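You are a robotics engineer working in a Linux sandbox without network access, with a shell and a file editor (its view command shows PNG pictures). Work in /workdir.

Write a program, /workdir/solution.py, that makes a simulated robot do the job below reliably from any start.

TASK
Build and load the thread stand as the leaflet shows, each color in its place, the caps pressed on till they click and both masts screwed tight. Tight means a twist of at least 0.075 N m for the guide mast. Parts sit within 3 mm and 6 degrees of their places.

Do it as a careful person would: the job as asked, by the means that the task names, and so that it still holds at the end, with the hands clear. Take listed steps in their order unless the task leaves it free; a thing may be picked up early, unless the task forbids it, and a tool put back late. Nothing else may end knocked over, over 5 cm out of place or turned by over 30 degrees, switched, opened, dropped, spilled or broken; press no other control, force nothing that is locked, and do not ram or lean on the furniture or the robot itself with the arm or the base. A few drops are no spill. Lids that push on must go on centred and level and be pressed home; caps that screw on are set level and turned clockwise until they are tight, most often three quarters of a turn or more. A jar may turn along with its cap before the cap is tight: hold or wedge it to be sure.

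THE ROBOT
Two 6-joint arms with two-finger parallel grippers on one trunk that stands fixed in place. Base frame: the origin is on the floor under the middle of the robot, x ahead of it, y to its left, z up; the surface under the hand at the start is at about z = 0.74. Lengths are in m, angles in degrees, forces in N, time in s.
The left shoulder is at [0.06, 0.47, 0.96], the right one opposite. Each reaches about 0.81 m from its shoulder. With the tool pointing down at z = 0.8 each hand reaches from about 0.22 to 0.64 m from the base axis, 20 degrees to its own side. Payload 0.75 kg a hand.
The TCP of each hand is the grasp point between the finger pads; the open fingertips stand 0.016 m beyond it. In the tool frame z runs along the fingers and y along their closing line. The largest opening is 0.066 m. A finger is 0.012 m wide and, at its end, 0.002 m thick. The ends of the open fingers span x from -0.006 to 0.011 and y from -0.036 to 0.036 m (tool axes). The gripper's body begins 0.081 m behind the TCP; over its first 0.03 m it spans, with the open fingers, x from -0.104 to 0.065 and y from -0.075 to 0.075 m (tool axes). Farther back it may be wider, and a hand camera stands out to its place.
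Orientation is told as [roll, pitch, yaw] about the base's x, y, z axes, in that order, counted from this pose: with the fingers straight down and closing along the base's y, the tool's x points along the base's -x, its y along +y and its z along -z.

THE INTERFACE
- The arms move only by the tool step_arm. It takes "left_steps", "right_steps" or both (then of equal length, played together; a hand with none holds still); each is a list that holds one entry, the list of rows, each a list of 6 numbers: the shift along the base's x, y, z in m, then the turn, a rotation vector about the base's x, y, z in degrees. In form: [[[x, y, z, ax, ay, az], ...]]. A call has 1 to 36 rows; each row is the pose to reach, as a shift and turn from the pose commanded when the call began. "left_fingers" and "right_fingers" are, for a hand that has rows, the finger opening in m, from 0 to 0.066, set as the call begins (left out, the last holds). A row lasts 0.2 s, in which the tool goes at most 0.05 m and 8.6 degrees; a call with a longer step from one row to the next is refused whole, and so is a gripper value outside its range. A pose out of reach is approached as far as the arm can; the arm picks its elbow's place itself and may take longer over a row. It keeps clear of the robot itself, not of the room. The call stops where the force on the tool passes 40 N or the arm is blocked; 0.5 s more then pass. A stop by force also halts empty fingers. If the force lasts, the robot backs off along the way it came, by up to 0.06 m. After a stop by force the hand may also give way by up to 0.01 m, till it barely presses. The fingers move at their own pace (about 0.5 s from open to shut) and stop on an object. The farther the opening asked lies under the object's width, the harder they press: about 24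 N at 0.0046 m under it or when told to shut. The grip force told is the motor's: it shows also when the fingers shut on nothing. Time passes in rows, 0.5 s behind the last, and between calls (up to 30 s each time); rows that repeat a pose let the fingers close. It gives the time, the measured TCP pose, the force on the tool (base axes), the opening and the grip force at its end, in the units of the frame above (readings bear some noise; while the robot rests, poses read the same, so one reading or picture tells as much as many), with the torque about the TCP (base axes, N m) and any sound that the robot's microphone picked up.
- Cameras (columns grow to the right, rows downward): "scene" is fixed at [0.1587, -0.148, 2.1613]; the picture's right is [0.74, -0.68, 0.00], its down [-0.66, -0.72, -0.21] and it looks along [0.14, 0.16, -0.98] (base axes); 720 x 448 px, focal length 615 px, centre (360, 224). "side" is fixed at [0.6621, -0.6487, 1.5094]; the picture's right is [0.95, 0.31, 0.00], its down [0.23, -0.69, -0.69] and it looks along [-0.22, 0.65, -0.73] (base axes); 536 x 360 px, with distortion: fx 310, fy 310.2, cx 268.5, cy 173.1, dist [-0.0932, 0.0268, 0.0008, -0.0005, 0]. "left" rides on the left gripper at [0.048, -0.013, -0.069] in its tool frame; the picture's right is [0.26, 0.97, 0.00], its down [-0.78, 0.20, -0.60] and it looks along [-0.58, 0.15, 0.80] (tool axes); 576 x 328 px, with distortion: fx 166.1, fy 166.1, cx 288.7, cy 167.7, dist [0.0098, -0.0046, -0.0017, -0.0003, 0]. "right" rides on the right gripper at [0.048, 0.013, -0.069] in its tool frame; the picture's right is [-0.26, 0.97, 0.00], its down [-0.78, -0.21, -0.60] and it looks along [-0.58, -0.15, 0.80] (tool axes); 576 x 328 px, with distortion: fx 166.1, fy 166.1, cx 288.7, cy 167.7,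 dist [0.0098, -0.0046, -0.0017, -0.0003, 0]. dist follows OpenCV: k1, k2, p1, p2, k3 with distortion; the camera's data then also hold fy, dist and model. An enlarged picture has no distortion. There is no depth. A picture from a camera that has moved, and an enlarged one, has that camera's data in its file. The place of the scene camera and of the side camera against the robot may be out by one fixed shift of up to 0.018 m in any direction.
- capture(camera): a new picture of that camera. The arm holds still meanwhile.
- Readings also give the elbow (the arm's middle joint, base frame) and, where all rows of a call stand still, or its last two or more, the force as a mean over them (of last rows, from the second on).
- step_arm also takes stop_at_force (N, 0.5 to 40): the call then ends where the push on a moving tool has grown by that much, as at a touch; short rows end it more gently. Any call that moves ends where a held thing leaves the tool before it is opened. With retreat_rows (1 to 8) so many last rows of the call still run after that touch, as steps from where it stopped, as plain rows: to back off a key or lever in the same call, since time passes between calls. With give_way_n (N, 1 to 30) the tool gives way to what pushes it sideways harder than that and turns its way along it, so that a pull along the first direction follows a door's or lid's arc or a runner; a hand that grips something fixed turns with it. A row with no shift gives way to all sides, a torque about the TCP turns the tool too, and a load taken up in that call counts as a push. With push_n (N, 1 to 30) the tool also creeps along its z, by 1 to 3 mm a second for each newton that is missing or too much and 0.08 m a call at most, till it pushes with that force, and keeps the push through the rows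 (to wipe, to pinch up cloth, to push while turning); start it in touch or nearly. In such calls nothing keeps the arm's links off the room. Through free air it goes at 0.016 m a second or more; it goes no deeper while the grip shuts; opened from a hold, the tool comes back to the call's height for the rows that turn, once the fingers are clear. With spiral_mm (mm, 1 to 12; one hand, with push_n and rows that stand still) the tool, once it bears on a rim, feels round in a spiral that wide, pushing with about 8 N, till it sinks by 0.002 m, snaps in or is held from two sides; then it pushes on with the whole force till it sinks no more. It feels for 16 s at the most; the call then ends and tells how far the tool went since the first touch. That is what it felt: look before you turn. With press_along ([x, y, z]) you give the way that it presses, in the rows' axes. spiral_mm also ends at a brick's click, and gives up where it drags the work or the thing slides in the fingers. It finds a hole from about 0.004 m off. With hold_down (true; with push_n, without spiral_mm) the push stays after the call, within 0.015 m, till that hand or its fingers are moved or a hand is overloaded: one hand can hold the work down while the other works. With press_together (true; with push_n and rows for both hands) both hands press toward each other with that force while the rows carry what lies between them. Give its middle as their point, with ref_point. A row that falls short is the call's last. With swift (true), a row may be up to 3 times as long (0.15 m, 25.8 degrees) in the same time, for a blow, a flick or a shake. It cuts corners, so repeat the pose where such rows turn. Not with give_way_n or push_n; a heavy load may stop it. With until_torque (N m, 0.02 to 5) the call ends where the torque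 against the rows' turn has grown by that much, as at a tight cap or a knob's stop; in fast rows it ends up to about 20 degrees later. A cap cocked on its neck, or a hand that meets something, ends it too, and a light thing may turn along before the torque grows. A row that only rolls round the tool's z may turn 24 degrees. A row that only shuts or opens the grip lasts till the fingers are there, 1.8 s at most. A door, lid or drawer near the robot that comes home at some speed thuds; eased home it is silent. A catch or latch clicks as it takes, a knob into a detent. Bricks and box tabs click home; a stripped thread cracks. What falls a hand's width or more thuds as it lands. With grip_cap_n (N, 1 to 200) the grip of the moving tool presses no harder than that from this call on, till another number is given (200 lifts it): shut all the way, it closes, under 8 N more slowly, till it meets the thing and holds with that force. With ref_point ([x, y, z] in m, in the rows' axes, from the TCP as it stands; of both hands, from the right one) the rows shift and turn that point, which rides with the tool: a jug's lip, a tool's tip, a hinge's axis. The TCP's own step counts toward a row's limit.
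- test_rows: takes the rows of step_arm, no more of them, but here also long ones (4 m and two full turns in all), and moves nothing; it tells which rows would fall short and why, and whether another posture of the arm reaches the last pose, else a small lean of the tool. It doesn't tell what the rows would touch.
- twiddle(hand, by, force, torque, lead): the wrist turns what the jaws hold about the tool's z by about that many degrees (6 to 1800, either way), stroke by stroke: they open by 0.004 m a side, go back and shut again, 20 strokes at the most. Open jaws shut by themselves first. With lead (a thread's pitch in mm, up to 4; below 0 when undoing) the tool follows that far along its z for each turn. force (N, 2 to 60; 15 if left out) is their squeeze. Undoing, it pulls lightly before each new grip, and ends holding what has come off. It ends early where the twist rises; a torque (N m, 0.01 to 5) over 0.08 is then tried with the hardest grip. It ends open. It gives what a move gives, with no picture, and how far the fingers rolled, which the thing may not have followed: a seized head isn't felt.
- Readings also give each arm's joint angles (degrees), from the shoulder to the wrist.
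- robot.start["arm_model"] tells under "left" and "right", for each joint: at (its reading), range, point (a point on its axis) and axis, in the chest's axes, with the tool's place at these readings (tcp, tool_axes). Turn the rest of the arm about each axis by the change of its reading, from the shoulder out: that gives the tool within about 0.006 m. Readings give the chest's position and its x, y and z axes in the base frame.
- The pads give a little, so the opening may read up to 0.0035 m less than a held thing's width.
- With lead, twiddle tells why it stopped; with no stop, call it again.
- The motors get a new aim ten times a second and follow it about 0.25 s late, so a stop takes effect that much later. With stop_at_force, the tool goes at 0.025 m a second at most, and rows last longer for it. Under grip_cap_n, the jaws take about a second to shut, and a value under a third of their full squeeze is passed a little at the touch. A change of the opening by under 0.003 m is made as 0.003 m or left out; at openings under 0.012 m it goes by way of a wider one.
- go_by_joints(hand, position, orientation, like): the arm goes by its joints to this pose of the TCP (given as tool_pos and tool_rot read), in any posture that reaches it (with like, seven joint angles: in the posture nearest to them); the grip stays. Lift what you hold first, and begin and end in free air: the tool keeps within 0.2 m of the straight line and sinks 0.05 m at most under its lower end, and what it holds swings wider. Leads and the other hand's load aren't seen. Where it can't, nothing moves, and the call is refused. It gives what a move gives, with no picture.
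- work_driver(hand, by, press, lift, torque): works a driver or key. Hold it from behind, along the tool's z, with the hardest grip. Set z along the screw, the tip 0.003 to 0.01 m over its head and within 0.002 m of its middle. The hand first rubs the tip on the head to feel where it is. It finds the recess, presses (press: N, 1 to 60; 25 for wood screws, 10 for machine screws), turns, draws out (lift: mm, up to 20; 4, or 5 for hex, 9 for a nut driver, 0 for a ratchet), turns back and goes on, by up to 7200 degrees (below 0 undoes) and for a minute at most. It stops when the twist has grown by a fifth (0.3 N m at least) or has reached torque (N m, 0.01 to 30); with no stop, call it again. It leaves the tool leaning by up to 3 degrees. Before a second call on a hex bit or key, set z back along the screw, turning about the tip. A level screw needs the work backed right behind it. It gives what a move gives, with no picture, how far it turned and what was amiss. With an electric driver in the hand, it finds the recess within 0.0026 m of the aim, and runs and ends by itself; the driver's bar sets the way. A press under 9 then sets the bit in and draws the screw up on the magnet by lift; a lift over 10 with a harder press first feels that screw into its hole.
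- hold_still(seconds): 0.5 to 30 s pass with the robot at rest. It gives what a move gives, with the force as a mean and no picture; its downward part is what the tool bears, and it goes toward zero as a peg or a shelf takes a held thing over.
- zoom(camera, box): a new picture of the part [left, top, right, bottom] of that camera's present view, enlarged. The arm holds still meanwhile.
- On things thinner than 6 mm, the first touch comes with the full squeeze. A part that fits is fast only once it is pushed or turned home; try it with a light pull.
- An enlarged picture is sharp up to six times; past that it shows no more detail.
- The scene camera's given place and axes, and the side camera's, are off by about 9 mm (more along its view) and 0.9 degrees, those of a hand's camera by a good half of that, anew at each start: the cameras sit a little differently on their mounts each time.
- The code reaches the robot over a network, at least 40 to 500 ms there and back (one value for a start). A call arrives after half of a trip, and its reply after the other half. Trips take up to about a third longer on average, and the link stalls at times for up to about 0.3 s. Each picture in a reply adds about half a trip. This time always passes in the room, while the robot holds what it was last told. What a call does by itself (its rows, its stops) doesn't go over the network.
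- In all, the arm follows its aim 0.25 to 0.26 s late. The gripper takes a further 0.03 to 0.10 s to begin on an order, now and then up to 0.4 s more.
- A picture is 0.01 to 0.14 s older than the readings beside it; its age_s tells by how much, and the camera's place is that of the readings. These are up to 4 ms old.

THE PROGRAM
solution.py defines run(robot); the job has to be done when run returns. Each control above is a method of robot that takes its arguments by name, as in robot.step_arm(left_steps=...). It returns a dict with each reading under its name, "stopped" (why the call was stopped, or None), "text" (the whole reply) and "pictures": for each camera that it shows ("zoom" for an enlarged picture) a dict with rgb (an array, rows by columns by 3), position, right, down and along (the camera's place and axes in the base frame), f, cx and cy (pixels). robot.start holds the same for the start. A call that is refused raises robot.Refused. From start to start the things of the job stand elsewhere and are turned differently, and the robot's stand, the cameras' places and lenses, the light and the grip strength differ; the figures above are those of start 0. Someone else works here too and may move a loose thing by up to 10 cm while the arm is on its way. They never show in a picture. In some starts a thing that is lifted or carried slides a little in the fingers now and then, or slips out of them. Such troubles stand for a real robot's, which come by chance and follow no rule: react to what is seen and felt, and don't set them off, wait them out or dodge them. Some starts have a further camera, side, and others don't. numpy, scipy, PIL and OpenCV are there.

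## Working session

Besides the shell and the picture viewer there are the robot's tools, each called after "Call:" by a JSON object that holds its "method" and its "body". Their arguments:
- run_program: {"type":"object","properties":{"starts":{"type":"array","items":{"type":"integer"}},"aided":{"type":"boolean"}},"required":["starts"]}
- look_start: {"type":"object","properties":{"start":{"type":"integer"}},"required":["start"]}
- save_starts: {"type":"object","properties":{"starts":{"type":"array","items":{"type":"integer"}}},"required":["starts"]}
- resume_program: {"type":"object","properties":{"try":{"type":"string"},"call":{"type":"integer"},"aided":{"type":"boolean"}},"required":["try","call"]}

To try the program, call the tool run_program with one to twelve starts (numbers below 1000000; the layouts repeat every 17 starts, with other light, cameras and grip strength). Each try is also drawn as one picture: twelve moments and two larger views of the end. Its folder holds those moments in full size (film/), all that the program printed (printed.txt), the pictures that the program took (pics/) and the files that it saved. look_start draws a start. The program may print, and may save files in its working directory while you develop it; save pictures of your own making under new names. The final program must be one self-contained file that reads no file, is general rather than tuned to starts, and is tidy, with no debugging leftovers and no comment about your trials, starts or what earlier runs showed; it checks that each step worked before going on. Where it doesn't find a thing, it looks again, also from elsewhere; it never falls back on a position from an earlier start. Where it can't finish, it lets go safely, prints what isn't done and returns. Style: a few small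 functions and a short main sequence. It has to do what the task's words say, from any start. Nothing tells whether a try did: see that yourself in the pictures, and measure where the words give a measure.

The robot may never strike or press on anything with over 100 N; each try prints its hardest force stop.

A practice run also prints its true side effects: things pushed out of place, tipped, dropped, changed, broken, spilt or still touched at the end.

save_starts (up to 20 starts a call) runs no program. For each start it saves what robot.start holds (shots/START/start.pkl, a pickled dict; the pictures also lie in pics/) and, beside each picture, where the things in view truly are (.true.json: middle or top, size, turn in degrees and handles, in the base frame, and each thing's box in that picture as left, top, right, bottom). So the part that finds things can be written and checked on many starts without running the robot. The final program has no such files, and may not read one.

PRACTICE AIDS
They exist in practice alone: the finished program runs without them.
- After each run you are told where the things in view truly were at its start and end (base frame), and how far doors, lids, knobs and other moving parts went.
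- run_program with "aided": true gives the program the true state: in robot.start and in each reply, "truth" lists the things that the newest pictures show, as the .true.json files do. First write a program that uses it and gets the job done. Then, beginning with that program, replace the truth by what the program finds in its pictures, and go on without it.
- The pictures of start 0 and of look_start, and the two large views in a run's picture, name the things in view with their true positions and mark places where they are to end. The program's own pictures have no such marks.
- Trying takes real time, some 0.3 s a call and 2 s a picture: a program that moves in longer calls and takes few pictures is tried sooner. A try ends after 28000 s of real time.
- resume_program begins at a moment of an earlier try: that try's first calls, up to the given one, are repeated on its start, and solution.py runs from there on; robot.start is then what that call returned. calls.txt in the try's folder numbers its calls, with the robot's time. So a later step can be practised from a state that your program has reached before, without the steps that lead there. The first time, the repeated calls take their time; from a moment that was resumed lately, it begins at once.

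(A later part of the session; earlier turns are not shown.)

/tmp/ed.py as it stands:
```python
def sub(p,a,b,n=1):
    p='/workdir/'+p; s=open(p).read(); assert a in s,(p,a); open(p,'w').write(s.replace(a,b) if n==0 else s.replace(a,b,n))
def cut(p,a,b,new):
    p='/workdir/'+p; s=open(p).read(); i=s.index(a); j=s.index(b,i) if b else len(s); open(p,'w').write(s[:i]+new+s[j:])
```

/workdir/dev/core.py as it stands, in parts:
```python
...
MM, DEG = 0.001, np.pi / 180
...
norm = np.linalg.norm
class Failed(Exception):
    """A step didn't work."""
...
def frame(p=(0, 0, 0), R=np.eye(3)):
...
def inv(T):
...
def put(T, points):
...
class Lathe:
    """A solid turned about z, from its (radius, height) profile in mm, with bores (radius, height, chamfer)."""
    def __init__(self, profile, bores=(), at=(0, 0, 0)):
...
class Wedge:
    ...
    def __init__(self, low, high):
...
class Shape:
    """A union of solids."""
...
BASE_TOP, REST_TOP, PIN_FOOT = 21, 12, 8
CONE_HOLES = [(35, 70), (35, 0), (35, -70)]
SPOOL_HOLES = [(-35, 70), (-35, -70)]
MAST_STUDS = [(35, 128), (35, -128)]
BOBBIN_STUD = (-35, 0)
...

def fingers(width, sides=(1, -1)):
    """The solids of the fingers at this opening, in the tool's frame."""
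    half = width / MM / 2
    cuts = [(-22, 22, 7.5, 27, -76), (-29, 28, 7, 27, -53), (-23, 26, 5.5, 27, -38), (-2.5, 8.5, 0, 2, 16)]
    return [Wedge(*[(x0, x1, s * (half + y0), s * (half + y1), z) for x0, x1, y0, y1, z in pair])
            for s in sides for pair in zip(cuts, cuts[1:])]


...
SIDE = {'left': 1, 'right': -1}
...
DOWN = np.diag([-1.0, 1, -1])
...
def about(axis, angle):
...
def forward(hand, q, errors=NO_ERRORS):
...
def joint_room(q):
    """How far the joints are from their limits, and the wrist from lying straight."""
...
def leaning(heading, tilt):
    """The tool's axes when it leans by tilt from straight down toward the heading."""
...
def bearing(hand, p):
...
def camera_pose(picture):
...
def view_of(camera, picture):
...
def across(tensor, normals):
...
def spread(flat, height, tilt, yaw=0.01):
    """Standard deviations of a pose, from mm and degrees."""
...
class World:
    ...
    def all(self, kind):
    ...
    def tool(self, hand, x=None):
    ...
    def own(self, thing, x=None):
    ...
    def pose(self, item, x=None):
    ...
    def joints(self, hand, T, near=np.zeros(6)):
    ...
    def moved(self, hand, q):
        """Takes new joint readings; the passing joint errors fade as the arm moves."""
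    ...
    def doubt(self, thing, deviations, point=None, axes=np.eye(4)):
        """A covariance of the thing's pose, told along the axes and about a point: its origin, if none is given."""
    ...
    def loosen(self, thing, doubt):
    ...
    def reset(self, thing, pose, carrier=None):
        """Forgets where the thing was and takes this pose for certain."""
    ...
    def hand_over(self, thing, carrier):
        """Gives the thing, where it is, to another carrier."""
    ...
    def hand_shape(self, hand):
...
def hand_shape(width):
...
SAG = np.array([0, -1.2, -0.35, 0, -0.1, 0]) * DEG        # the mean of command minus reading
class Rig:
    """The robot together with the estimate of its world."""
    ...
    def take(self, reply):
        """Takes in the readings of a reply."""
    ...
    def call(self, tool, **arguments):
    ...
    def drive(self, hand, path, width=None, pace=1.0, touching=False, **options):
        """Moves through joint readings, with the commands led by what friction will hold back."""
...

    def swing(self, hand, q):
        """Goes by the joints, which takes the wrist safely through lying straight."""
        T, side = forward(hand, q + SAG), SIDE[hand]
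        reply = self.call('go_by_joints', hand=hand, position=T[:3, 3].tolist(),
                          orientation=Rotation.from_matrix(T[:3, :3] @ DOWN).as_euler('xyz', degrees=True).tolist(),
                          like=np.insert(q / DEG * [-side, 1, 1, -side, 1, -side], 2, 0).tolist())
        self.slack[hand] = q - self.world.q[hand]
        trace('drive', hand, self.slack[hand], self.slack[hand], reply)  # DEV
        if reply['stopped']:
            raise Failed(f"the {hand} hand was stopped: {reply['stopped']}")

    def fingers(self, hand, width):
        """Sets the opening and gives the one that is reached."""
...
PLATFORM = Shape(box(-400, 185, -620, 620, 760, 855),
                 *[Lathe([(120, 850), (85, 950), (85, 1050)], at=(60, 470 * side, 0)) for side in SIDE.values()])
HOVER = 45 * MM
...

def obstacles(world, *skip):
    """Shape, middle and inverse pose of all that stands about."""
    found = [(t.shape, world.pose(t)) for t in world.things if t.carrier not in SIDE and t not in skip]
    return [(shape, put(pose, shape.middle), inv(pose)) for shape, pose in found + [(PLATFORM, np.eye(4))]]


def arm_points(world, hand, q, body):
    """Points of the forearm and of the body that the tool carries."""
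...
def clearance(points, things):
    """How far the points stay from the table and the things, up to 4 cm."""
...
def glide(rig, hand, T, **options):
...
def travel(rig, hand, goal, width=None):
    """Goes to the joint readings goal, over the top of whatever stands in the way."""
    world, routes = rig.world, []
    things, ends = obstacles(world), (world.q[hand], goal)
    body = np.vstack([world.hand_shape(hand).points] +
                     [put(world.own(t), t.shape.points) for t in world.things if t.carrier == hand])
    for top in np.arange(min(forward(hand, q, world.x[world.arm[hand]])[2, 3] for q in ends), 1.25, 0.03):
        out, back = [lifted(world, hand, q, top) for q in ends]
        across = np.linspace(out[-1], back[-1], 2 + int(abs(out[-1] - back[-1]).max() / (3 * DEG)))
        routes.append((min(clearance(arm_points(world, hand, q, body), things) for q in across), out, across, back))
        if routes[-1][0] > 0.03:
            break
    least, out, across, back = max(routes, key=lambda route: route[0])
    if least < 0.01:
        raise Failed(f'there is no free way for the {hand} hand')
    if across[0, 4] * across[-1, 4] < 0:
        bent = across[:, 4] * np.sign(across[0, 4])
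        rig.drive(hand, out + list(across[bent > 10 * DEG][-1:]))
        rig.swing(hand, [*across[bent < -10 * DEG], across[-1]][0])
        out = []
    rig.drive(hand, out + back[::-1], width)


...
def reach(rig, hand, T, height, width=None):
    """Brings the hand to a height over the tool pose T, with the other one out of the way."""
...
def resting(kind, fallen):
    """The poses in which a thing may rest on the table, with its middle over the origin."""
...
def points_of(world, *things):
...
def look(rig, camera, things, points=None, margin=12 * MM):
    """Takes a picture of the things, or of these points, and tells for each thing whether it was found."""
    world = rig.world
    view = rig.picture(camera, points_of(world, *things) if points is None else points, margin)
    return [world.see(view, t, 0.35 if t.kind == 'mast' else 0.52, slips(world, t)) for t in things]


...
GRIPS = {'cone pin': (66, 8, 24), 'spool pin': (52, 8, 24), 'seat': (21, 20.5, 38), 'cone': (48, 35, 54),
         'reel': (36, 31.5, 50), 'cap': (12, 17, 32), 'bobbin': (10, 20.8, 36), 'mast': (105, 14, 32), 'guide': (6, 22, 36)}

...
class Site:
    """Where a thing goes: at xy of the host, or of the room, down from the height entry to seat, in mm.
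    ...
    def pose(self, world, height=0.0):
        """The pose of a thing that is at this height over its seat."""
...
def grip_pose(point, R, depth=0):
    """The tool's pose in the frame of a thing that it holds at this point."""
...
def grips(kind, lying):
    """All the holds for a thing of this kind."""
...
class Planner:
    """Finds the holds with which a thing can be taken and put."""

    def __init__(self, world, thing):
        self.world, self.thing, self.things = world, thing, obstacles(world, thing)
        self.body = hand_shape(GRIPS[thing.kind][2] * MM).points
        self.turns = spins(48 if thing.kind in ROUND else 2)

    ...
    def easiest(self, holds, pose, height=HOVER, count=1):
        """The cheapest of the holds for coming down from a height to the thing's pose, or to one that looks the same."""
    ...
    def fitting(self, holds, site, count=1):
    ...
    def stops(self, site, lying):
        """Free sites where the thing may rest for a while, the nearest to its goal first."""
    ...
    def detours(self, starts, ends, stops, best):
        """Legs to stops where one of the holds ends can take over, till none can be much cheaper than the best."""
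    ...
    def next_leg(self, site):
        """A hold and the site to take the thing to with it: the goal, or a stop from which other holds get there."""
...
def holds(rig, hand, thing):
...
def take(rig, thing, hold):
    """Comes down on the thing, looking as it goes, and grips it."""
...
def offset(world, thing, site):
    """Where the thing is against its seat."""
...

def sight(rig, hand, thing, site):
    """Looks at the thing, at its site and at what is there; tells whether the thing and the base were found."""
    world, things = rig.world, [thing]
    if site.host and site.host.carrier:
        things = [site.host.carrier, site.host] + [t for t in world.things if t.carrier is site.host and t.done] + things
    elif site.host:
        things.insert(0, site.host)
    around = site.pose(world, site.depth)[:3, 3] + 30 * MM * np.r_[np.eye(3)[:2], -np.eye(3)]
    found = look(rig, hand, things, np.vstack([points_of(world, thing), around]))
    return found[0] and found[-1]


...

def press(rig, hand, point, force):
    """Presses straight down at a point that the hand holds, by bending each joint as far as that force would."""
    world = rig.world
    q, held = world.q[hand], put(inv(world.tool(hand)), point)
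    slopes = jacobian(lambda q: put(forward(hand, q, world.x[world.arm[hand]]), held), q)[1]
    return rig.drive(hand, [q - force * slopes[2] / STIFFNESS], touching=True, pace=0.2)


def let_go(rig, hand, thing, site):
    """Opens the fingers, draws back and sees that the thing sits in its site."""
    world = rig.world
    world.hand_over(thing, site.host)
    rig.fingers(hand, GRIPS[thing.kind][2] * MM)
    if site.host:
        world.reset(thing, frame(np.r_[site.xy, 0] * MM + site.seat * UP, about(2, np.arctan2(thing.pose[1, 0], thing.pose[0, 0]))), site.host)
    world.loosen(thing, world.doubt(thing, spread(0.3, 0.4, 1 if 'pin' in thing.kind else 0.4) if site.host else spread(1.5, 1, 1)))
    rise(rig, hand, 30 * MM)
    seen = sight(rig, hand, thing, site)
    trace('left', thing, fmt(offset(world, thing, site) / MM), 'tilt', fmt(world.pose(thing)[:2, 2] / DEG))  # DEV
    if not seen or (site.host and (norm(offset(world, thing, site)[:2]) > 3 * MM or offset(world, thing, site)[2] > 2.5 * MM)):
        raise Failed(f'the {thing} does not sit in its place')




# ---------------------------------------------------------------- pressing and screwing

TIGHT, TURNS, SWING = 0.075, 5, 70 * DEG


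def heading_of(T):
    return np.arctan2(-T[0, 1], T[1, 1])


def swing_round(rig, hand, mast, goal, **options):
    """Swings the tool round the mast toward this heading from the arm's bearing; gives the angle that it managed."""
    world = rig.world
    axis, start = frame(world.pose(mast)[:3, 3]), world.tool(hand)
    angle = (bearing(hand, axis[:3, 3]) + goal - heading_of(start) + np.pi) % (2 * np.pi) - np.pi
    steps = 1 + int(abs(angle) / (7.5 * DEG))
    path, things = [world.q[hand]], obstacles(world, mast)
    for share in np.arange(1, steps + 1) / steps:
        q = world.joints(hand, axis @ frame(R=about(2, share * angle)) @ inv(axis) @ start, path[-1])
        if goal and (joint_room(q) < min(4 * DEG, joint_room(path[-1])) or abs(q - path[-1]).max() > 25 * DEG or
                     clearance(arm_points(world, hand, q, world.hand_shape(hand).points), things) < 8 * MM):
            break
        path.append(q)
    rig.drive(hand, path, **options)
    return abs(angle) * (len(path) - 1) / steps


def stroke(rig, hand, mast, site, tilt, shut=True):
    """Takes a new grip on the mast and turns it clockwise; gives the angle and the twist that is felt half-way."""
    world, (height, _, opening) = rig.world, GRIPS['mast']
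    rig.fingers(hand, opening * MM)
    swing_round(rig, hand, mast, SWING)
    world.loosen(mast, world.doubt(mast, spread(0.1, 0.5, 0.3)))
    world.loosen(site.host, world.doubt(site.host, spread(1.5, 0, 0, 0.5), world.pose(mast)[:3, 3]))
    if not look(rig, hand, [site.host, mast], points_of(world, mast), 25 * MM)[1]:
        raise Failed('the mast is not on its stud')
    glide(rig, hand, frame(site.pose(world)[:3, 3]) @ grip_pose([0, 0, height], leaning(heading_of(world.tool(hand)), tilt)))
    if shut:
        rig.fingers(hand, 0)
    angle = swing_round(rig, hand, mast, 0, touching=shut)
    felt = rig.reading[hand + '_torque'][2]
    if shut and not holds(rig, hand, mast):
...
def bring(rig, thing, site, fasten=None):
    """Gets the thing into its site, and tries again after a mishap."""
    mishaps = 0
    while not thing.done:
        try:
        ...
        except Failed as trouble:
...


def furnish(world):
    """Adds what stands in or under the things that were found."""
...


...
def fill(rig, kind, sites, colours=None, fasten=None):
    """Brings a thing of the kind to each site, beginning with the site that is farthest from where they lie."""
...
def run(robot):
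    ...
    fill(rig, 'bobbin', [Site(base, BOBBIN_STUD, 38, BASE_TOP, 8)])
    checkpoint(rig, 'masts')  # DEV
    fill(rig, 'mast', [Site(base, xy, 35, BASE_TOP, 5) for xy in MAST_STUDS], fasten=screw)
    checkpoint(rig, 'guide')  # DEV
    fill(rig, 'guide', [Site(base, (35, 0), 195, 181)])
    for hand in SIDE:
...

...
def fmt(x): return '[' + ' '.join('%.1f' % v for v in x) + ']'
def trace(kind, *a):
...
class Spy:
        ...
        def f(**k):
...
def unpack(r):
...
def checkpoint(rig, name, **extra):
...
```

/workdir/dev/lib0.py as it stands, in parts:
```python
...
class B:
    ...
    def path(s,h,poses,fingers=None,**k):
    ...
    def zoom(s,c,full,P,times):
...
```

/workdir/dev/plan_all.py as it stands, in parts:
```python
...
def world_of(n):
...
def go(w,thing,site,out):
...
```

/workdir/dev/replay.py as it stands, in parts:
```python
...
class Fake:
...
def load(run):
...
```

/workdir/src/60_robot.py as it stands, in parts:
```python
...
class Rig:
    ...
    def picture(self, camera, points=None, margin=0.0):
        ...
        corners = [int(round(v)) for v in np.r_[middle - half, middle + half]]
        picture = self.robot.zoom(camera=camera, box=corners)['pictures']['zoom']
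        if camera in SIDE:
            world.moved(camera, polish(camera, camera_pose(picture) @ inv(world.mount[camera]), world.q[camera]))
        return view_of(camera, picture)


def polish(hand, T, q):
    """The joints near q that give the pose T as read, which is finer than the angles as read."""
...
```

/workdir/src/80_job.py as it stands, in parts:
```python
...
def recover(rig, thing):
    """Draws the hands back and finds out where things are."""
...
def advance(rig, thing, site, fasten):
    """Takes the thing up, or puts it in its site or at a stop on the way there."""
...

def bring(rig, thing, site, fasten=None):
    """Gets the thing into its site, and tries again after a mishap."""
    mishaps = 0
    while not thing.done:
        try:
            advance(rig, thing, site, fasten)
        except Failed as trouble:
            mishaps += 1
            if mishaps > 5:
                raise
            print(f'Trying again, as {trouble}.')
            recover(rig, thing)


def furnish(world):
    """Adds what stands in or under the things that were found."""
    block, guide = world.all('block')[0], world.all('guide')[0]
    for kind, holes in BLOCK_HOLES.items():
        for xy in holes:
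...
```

```bash
cd /workdir && cat > /tmp/e.py <<'EOF'
exec(open('/tmp/ed.py').read())
sub('src/60_robot.py','''        picture = self.robot.zoom(camera=camera, box=corners)['pictures']['zoom']
        if camera in SIDE:
            world.moved(camera, polish(camera, camera_pose(picture) @ inv(world.mount[camera]), world.q[camera]))
        return view_of(camera, picture)
''','''        return view_of(camera, self.robot.zoom(camera=camera, box=corners)['pictures']['zoom'])
''')
EOF
python /tmp/e.py; python dev/build.py core; cat > /tmp/a.py <<'EOF'
import sys; sys.path.insert(0,'/workdir/dev')
from plan_all import *
for n in range(17):
    w=world_of(n); base=w.all('base')[0]; g=w.all('guide')[0]; site=Site(base,(35,0),195,181)
    rel=inv(w.pose(base))@w.pose(g)
    out=[]
    def test(name):
        P=Planner(w,g); st=P.easiest(grips('guide',False),w.pose(g),count=16); f=P.fitting(st,site)
        out.append('%s %s'%(name,'%.0f/%.0f'%(st[0].cost,f[0].cost if f else -1) if st else '-'))
    test('start')
    def place(kind,poses):
        for t,p in zip(w.all(kind),poses): w.reset(t,frame(np.array(p)*MM),base)
    place('cone pin',[(*xy,8) for xy in CONE_HOLES]); place('seat',[(*xy,21) for xy in CONE_HOLES]); place('cone',[(*xy,25) for xy in CONE_HOLES])
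    place('spool pin',[(*xy,8) for xy in SPOOL_HOLES]); place('reel',[(*xy,21) for xy in SPOOL_HOLES]); place('cap',[(*xy,73) for xy in SPOOL_HOLES]); place('bobbin',[(*BOBBIN_STUD,21)])
    test('loaded')
    place('mast',[(*xy,21) for xy in MAST_STUDS]); test('masts')
    print(n,'base',fmt(w.pose(base)[:2,3]/MM),'%.0f'%(np.arctan2(*w.pose(base)[1::-1,0])/DEG),'guide',fmt(w.pose(g)[:2,3]/MM),'%.0f'%(np.arctan2(*w.pose(g)[1::-1,0])/DEG),out,flush=True)
EOF
python /tmp/a.py
```

```text
0 base [469.6 61.8] 6 guide [640.4 45.0] 1 ['start 4/9', 'loaded 4/9', 'masts 4/9']
1 base [469.4 -67.3] 4 guide [605.0 -97.0] 3 ['start 2/4', 'loaded 2/4', 'masts 2/7']
2 base [465.1 49.7] 0 guide [601.9 -7.3] 4 ['start 3/7', 'loaded 3/8', 'masts 4/9']
3 base [474.1 -47.4] 0 guide [616.0 -20.3] 12 ['start 2/7', 'loaded 2/7', 'masts 2/7']
4 base [475.3 -7.6] 179 guide [617.7 -19.1] 10 ['start 2/7', 'loaded 2/7', 'masts 2/7']
5 base [470.8 -113.0] -0 guide [615.9 -83.8] -15 ['start 1/3', 'loaded 1/5', 'masts 1/5']
6 base [471.6 -92.0] 3 guide [605.3 -90.9] -1 ['start 1/4', 'loaded 1/5', 'masts 2/7']
7 base [472.1 38.4] -6 guide [643.8 -33.1] -10 ['start 5/8', 'loaded 2/7', 'masts 2/7']
8 base [476.1 -112.1] 1 guide [598.6 -84.9] -2 ['start 1/4', 'loaded 1/6', 'masts 2/7']
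9 base [476.6 -73.0] -3 guide [622.2 -111.4] -4 ['start 1/4', 'loaded 1/4', 'masts 1/4']
10 base [461.3 -59.4] -1 guide [604.3 -50.0] 0 ['start 3/5', 'loaded 3/6', 'masts 2/7']
11 base [478.1 -11.9] 1 guide [613.2 34.6] -3 ['start 4/9', 'loaded 4/9', 'masts 4/9']
12 base [477.0 24.7] -1 guide [604.2 -6.7] -0 ['start 3/8', 'loaded 3/8', 'masts 3/8']
13 base [519.8 -19.1] -1 guide [647.0 -117.2] 4 ['start 4/9', 'loaded 4/9', 'masts 4/10']
14 base [511.2 -170.9] 4 guide [697.5 -132.4] -9 ['start 4/9', 'loaded 4/9', 'masts 6/10']
15 base [466.6 -50.0] 0 guide [622.1 -44.1] -2 ['start 3/6', 'loaded 3/7', 'masts 3/8']
16 base [527.6 -121.4] -1 guide [662.9 -68.2] 4 ['start 6/12', 'loaded 7/12', 'masts -']
```

```bash
cd /workdir && cat > /tmp/a.py <<'EOF'
import sys; sys.path.insert(0,'/workdir/dev')
from replay import *
for run in sys.argv[1:]:
    log=load(run); rig=Rig(Fake(unpack(log[0][2]))); w=rig.world
    for i,(name,args,r) in enumerate(log[1:],1):
        if name=='zoom': continue
        prev={h:w.q[h].copy() for h in SIDE}; rig.take(r)
        if name=='go_by_joints': h=args['hand']; print(run,i,h,np.round(prev[h]/DEG),'->',np.round(w.q[h]/DEG),np.round(args['position'],3),'from',np.round(forward(h,prev[h])[:3,3],3))
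        if run.endswith('41') and i in (36,200,211): print('   refused after',i,np.round(w.q['right']/DEG),np.round(forward('right',w.q['right'])[:3,3],3))
EOF
python /tmp/a.py 029_start34 029_start35 029_start39 029_start41; grep -n -i -A1 "refus\|go_by" runs/029_start41/calls.txt | cut -c1-330 | head -30
```

```text
029_start34 37 right [ 64.  39.  79. -13.  13. -18.] -> [ 69.  47.  72.  -8. -11.   3.] [0.32 0.2  0.93] from [0.35 0.11 0.88]
029_start34 48 right [70. 45. 68. -1. -7. -0.] -> [74. 31. 80. -2. 10.  0.] [0.24 0.16 1.01] from [0.31 0.21 0.96]
029_start34 180 right [ 27.   3. 124. -12.  13.  29.] -> [ 32.   3. 130. -15. -11.  20.] [ 0.45 -0.21  0.95] from [ 0.46 -0.28  0.92]
029_start34 191 right [ 40.   1. 126. -21. -10.  13.] -> [ 41.   1. 117. -16.  10.   9.] [ 0.43 -0.15  1.  ] from [ 0.42 -0.15  0.99]
029_start35 37 right [43. 46. 64. 15. 13. 21.] -> [56. 47. 67. 15. -8. -9.] [0.47 0.13 0.95] from [0.57 0.03 0.92]
029_start35 48 right [56. 45. 68. 13. -7. -7.] -> [62. 31. 79.  9. 10. -4.] [0.36 0.12 1.01] from [0.47 0.12 0.96]
029_start35 176 right [ 31.   2. 136. -26.  11. -21.] -> [ 33.   2. 141. -27. -12.   1.] [ 0.39 -0.23  0.89] from [ 0.39 -0.29  0.87]
029_start35 187 right [ 35.  -8. 138. -36. -12.  29.] -> [ 36.  -7. 128. -19.  10.  13.] [ 0.42 -0.22  0.98] from [ 0.39 -0.21  0.97]
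029_start39 37 right [58. 37. 88. 11. 11. 48.] -> [ 60.  40.  89.  13. -10.  14.] [0.39 0.09 0.88] from [0.38 0.05 0.85]
029_start39 48 right [ 66.  28.  92.  32. -10. -31.] -> [ 71.  15. 100.  26.  10. -25.] [0.23 0.08 1.02] from [0.33 0.11 0.98]
029_start39 204 right [ 29.  41.  81.  21.  11. -56.] -> [ 31.  41.  88.  39. -10. -54.] [ 0.62 -0.15  0.89] from [ 0.62 -0.15  0.85]
029_start39 215 right [ 31.  22.  96.  50. -13. -37.] -> [ 27.  22.  92.  29.  11. -23.] [ 0.6  -0.18  1.  ] from [ 0.6  -0.18  1.  ]
   refused after 36 [ 28.  11. 126.   4.  11.  58.] [ 0.43 -0.27  0.85]
029_start41 49 right [ 63.  -7. 114. -37.  13.  32.] -> [ 55.   0. 114. -47. -11.  40.] [ 0.34 -0.02  1.09] from [ 0.31 -0.05  1.08]
029_start41 60 right [ 56.  13. 116. -35. -13.  28.] -> [ 64.   3. 119. -25.  10.  20.] [ 0.28 -0.04  0.98] from [ 0.33 -0.01  0.95]
   refused after 200 [  32.   36.   78.   30.   12. -117.] [ 0.61 -0.11  0.93]
   refused after 211 [ 62.  11.  75.  80.  10. -77.] [0.32 0.09 1.27]
029_start41 223 right [ 62.  10.  76.  83.  10. -79.] -> [  56.   20.   67.  106.  -11. -102.] [0.46 0.05 1.25] from [0.31 0.09 1.27]
029_start41 234 right [ 46.  40.  66.  88. -11. -78.] -> [ 44.  43.  57.  56.  12. -50.] [0.56 0.07 1.04] from [0.58 0.02 1.01]
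49:49 103.7 s go_by_joints
50-50 107.4 s step_arm
--
60:60 120.3 s go_by_joints
61-61 123.0 s step_arm
--
223:223 485.9 s go_by_joints
224-224 490.7 s step_arm
--
234:234 503.8 s go_by_joints
235-235 507.1 s step_arm
```

```bash
cd /workdir && cat > /tmp/e.py <<'EOF'
exec(open('/tmp/ed.py').read())
open('/workdir/src/77_fasten.py','w').write('''
# ---------------------------------------------------------------- pressing and screwing

TIGHT, TURNS, SWING = 0.1, 5, 70 * DEG


def heading_of(T):
    return np.arctan2(-T[0, 1], T[1, 1])


def swing_round(rig, hand, mast, goal, **options):
    """Swings the tool round the mast toward this heading from the arm's bearing; gives the angle that it managed."""
    world, things = rig.world, obstacles(rig.world, mast)
    axis, start, path = frame(world.pose(mast)[:3, 3]), world.tool(hand), [world.q[hand]]
    room = lambda q: min(1, joint_room(q) / (4 * DEG),
                         clearance(arm_points(world, hand, q, world.hand_shape(hand).points), things) / (8 * MM))
    angle = (bearing(hand, axis[:3, 3]) + goal - heading_of(start) + np.pi) % (2 * np.pi) - np.pi
    steps = 1 + int(abs(angle) / (7.5 * DEG))
    for share in np.arange(1, steps + 1) / steps:
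        q = world.joints(hand, axis @ frame(R=about(2, share * angle)) @ inv(axis) @ start, path[-1])
        if room(q) < room(path[-1]) or abs(q - path[-1]).max() > 25 * DEG:
            break
        path.append(q)
    rig.drive(hand, path, **options)
    return abs(angle) * (len(path) - 1) / steps


def regrip(rig, hand, mast, site, tilt, heading, shut=True):
    """Lets go of the mast, swings to the heading, centres the fingers on it and shuts them."""
    world, (height, _, opening) = rig.world, GRIPS['mast']
    rig.fingers(hand, opening * MM)
    swing_round(rig, hand, mast, heading)
    world.loosen(mast, world.doubt(mast, spread(0.1, 0.5, 0.3)))
    world.loosen(site.host, world.doubt(site.host, spread(1.5, 0, 0, 0.5), world.pose(mast)[:3, 3]))
    if not look(rig, hand, [site.host, mast], points_of(world, mast), 25 * MM)[1]:
        raise Failed('the mast is not on its stud')
    glide(rig, hand, frame(site.pose(world)[:3, 3]) @ grip_pose([0, 0, height], leaning(heading_of(world.tool(hand)), tilt)))
    if shut:
        rig.fingers(hand, 0)
        if not holds(rig, hand, mast):
            raise Failed('the fingers missed the mast')


def twists(rig, hand, mast, site, tilt, shut):
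    """The twists that the wrist feels on a short way clockwise round the mast."""
    regrip(rig, hand, mast, site, tilt, 20 * DEG, shut)
    for heading in np.arange(13, -16, -7) * DEG:
        swing_round(rig, hand, mast, heading, touching=shut)
        yield rig.reading[hand + '_torque'][2]


def screw(rig, hand, mast, site):
    """Turns the mast down its thread, and on till the fingers slip on it at a twist that is felt to be enough."""
    world = rig.world
    world.hand_over(mast, site.host)
    tilt = np.arccos(-world.tool(hand)[2, 2])
    turned = swing_round(rig, hand, mast, -SWING, touching=True)
    for _ in range(40):
        regrip(rig, hand, mast, site, tilt, SWING)
        turned += swing_round(rig, hand, mast, -SWING, touching=True)
        trace('stroke', '%.0f' % (turned / DEG), 'gap', fmt(offset(world, mast, site) / MM), 'base', fmt(world.pose(site.host)[:2, 3] / MM))  # DEV
        if turned > TURNS * 2 * np.pi:
            gripping, free = [list(twists(rig, hand, mast, site, tilt, shut)) for shut in (True, False)]
            trace('twists', gripping, free, rig.reading['clock'])  # DEV
            if max(gripping) - np.mean(free) > TIGHT:
                return
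    raise Failed('the mast does not get tight')


def click_on(rig, hand, cap, site):
    """Presses the cap harder and harder till it clicks."""
    world = rig.world
    world.hand_over(cap, site.host)
    for force in range(10, 39, 4):
        press(rig, hand, site.pose(world)[:3, 3], force)
        trace('press', force, rig.sounds, fmt(rig.reading[hand + '_ft_force']))  # DEV
        if 'snap' in rig.sounds:
            rig.drive(hand, [world.q[hand]])
            return
    raise Failed('the cap does not click')

''')
sub('src/70_plan.py',"'guide': (6, 22, 36)","'guide': (7.5, 22, 36)")
sub('src/70_plan.py','''    def __init__(self, world, thing):
        self.world, self.thing, self.things = world, thing, obstacles(world, thing)
''','''    def __init__(self, world, thing, to_come=()):
        self.world, self.thing, self.things = world, thing, obstacles(world, thing, others=to_come)
''')
sub('src/65_motion.py','''def obstacles(world, *skip):
    """Shape, middle and inverse pose of all that stands about."""
    found = [(t.shape, world.pose(t)) for t in world.things if t.carrier not in SIDE and t not in skip]
    return [(shape, put(pose, shape.middle), inv(pose)) for shape, pose in found + [(PLATFORM, np.eye(4))]]
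''','''def obstacles(world, skip=None, others=()):
    """Shape, middle and inverse pose of all that stands about, and of other shapes in their poses."""
    found = [(t.shape, world.pose(t)) for t in world.things if t.carrier not in SIDE and t is not skip]
    return [(shape, put(pose, shape.middle), inv(pose)) for shape, pose in [*found, *others, (PLATFORM, np.eye(4))]]
''')
sub('src/65_motion.py',"rig.swing(hand, [*across[bent < -10 * DEG], across[-1]][0])","rig.swing(hand, [*across[bent < -10 * DEG], across[-1]])")
cut('src/60_robot.py','    def swing(','    def fingers(','''    def swing(self, hand, goals):
        """Goes by the joints, which takes the wrist safely through lying straight, to the first goal that it can."""
        side = SIDE[hand]
        for q in goals:
            T = forward(hand, q + SAG)
            try:
                reply = self.call('go_by_joints', hand=hand, position=T[:3, 3].tolist(),
                                  orientation=Rotation.from_matrix(T[:3, :3] @ DOWN).as_euler('xyz', degrees=True).tolist(),
                                  like=np.insert(q / DEG * [-side, 1, 1, -side, 1, -side], 2, 0).tolist())
            except Failed:
                trace('refused', fmt(q / DEG))  # DEV
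                continue
            self.slack[hand] = q - self.world.q[hand]
            trace('drive', hand, self.slack[hand], self.slack[hand], reply)  # DEV
            if not reply['stopped']:
                return
            break
        raise Failed(f'the {hand} wrist could not be turned over')

''')
sub('src/68_look.py',"0.35 if t.kind == 'mast' else 0.52","0.35 if t.kind in ('mast', 'guide') else 0.52")
cut('src/75_handle.py','def sight(','def press(','''def gap(world, thing, site):
    """How high the thing is over its seat; the guide, at its higher end."""
    return offset(world, thing, site)[2] + (thing.kind == 'guide') * abs(world.pose(thing)[2, 1]) * MAST_STUDS[0][1] * MM


def sight(rig, hand, thing, site):
    """Looks at the thing, at its site and at what is there; tells whether the thing and the base were found."""
    world, things = rig.world, [thing]
    if site.host and site.host.carrier:
        things = [site.host.carrier, site.host] + [t for t in world.things if t.carrier is site.host and t.done] + things
    elif site.host:
        things = [site.host] + (world.all('mast') if thing.kind == 'guide' else []) + things
    around = site.pose(world, site.depth)[:3, 3] + 30 * MM * np.r_[np.eye(3)[:2], -np.eye(3)]
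    found = look(rig, hand, things, np.vstack([points_of(world, thing), around]))
    if thing.kind == 'guide':
        look(rig, 'scene', things)
    return found[0] and found[-1]


def lower(rig, thing, hold, site):
    """Carries the thing to its site and lets it down into it, anew if it comes to stand on the rim."""
    world, hand = rig.world, hold.hand
    turned = inv(site.pose(world, site.short)) @ hold.tools[-1] @ world.own(thing)
    aim = lambda height: site.pose(world, height) @ turned @ inv(world.own(thing))
    reach(rig, hand, aim(site.depth), HOVER - 5 * MM)
    if not sight(rig, hand, thing, site):
        raise Failed(f'the {thing} or its place is not where it was')
    for _ in range(6):
        for height in (10 * MM, 7 * MM, 4 * MM):
            glide(rig, hand, aim(site.depth + height))
            sight(rig, hand, thing, site)
            trace('over', fmt(offset(world, thing, site) / MM))  # DEV
            if norm(offset(world, thing, site)[:2]) < (1.5 * MM if site.host else 5 * MM):
                break
        glide(rig, hand, aim(max(site.depth - 14 * MM, site.short - 2 * MM)), touching=True, pace=0.2)
        trace('read', fmt(offset(world, thing, site) / MM), fmt(rig.reading[hand + '_ft_force']))  # DEV
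        sight(rig, hand, thing, site)
        trace('seen', fmt(offset(world, thing, site) / MM), 'entry %.0f' % (site.depth / MM))  # DEV
        if gap(world, thing, site) < max(site.depth - 4 * MM, site.short + 2 * MM):
            break
        glide(rig, hand, aim(site.depth + 20 * MM))
    else:
        raise Failed(f'the {thing} does not go in')
    if gap(world, thing, site) > site.short + 1.5 * MM:
        glide(rig, hand, aim(site.short - 2 * MM), touching=True, pace=0.2)
        trace('down', fmt(offset(world, thing, site) / MM), fmt(rig.reading[hand + '_ft_force']))  # DEV


''')
sub('src/75_handle.py',"or offset(world, thing, site)[2] > 2.5 * MM)):","or gap(world, thing, site) > 2.5 * MM)):")
sub('src/80_job.py','''    mishaps = 0
''','''    mishaps, rig.sounds = 0, ''
''')
sub('src/80_job.py','def furnish(','''def clear_way(rig, guide, site):
    """Lays the guide down elsewhere if the masts would bar the way to it."""
    world, every = rig.world, grips('guide', False)
    masts = [(Shape(Lathe([(15, 0), (15, 180)])), Site(site.host, xy, 0, BASE_TOP).pose(world)) for xy in MAST_STUDS]
    now, later = Planner(world, guide), Planner(world, guide, masts)
    if not later.easiest(every, world.pose(guide)):
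        starts, ends = now.easiest(every, world.pose(guide), count=16), later.fitting(every, site, 8)
        legs = list(later.detours(starts, ends, later.stops(site, False), np.inf))
        if legs:
            bring(rig, guide, min(legs, key=lambda leg: leg[0])[2])
            guide.done = False


def furnish(''')
sub('src/80_job.py','''    checkpoint(rig, 'masts')  # DEV
''','''    checkpoint(rig, 'masts')  # DEV
    top = Site(base, (35, 0), 195, 181)
    clear_way(rig, rig.world.all('guide')[0], top)
''')
sub('src/80_job.py',"fill(rig, 'guide', [Site(base, (35, 0), 195, 181)])","fill(rig, 'guide', [top])")
EOF
python /tmp/e.py; python dev/build.py core; cat > /tmp/a.py <<'EOF'
import sys; sys.path.insert(0,'/workdir/dev')
from plan_all import *
import core
class R: pass
def fake_bring(rig,g,stop):
    w=rig.world; hold,s=Planner(w,g).next_leg(stop); print('  aside to',fmt(stop.xy),'%.0f'%(np.arctan2(*stop.resting[1::-1,0])/DEG),hold.hand,'%.1f'%hold.cost,s is stop); w.reset(g,stop.pose(w))
core.bring=fake_bring
for n in range(17):
    t0=time.time()
    w=world_of(n); base=w.all('base')[0]; g=w.all('guide')[0]; site=Site(base,(35,0),195,181)
    def place(kind,poses):
        for t,p in zip(w.all(kind),poses): w.reset(t,frame(np.array(p)*MM),base)
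    place('cone pin',[(*xy,8) for xy in CONE_HOLES]); place('seat',[(*xy,21) for xy in CONE_HOLES]); place('cone',[(*xy,25) for xy in CONE_HOLES])
    place('spool pin',[(*xy,8) for xy in SPOOL_HOLES]); place('reel',[(*xy,21) for xy in SPOOL_HOLES]); place('cap',[(*xy,73) for xy in SPOOL_HOLES]); place('bobbin',[(*BOBBIN_STUD,21)])
    rig=R(); rig.world=w; clear_way(rig,g,site)
    place('mast',[(*xy,21) for xy in MAST_STUDS]); out=[]; go(w,g,site,out); print(n,out,'%.0fs'%(time.time()-t0),flush=True)
EOF
python /tmp/a.py
```

```text
0 ['geL15@-132:5r20', '>L15@-35:1'] 1s
1 ['geR15@-115:7r-10'] 0s
2 ['geR15@-132:5r-20', '>L15@-65:2'] 1s
3 ['geL47@-116:7'] 0s
4 ['geL47@-133:3', '>R30@-36:1'] 1s
5 ['geR15@-65:4r-10'] 1s
6 ['geR40@-116:7'] 0s
7 ['geR30@-132:3r-10', '>L47@-1:1'] 1s
8 ['geR30@-66:6'] 1s
9 ['geR30@-116:6'] 0s
10 ['geR30@-66:6r-10'] 0s
11 ['geL15@-132:5r20', '>L15@-115:6'] 1s
12 ['geR30@-132:4r-10', '>L53@-66:3'] 1s
13 ['geR30@-116:10r-20'] 1s
14 ['geR30@-116:10r-20'] 1s
15 ['geR30@-132:4r-10', '>R15@-65:2'] 1s
  aside to [362.4 -124.0] 165 right 8.0 False
16 ['geR47@-1:1'] 1s
```

```bash
cd /workdir && cat > /tmp/e.py <<'EOF'
exec(open('/tmp/ed.py').read())
cut('src/80_job.py','def bring(','def clear_way(','''def bring(rig, thing, site, fasten=None):
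    """Gets the thing into its site, and tries again after a mishap."""
    rig.sounds, mishap = '', False
    for _ in range(16):
        try:
            if mishap:
                recover(rig, thing)
            mishap = False
            advance(rig, thing, site, fasten)
        except Failed as trouble:
            print(f'Trying again, as {trouble}.')
            mishap = True
        if thing.done:
            return
    raise Failed(f'the {thing} could not be put in its place')


''')
EOF
python /tmp/e.py; sed -i 's/for _ in range(16):/for _ in range(10):/' src/80_job.py; python dev/build.py
```

```text
1661 lines
```

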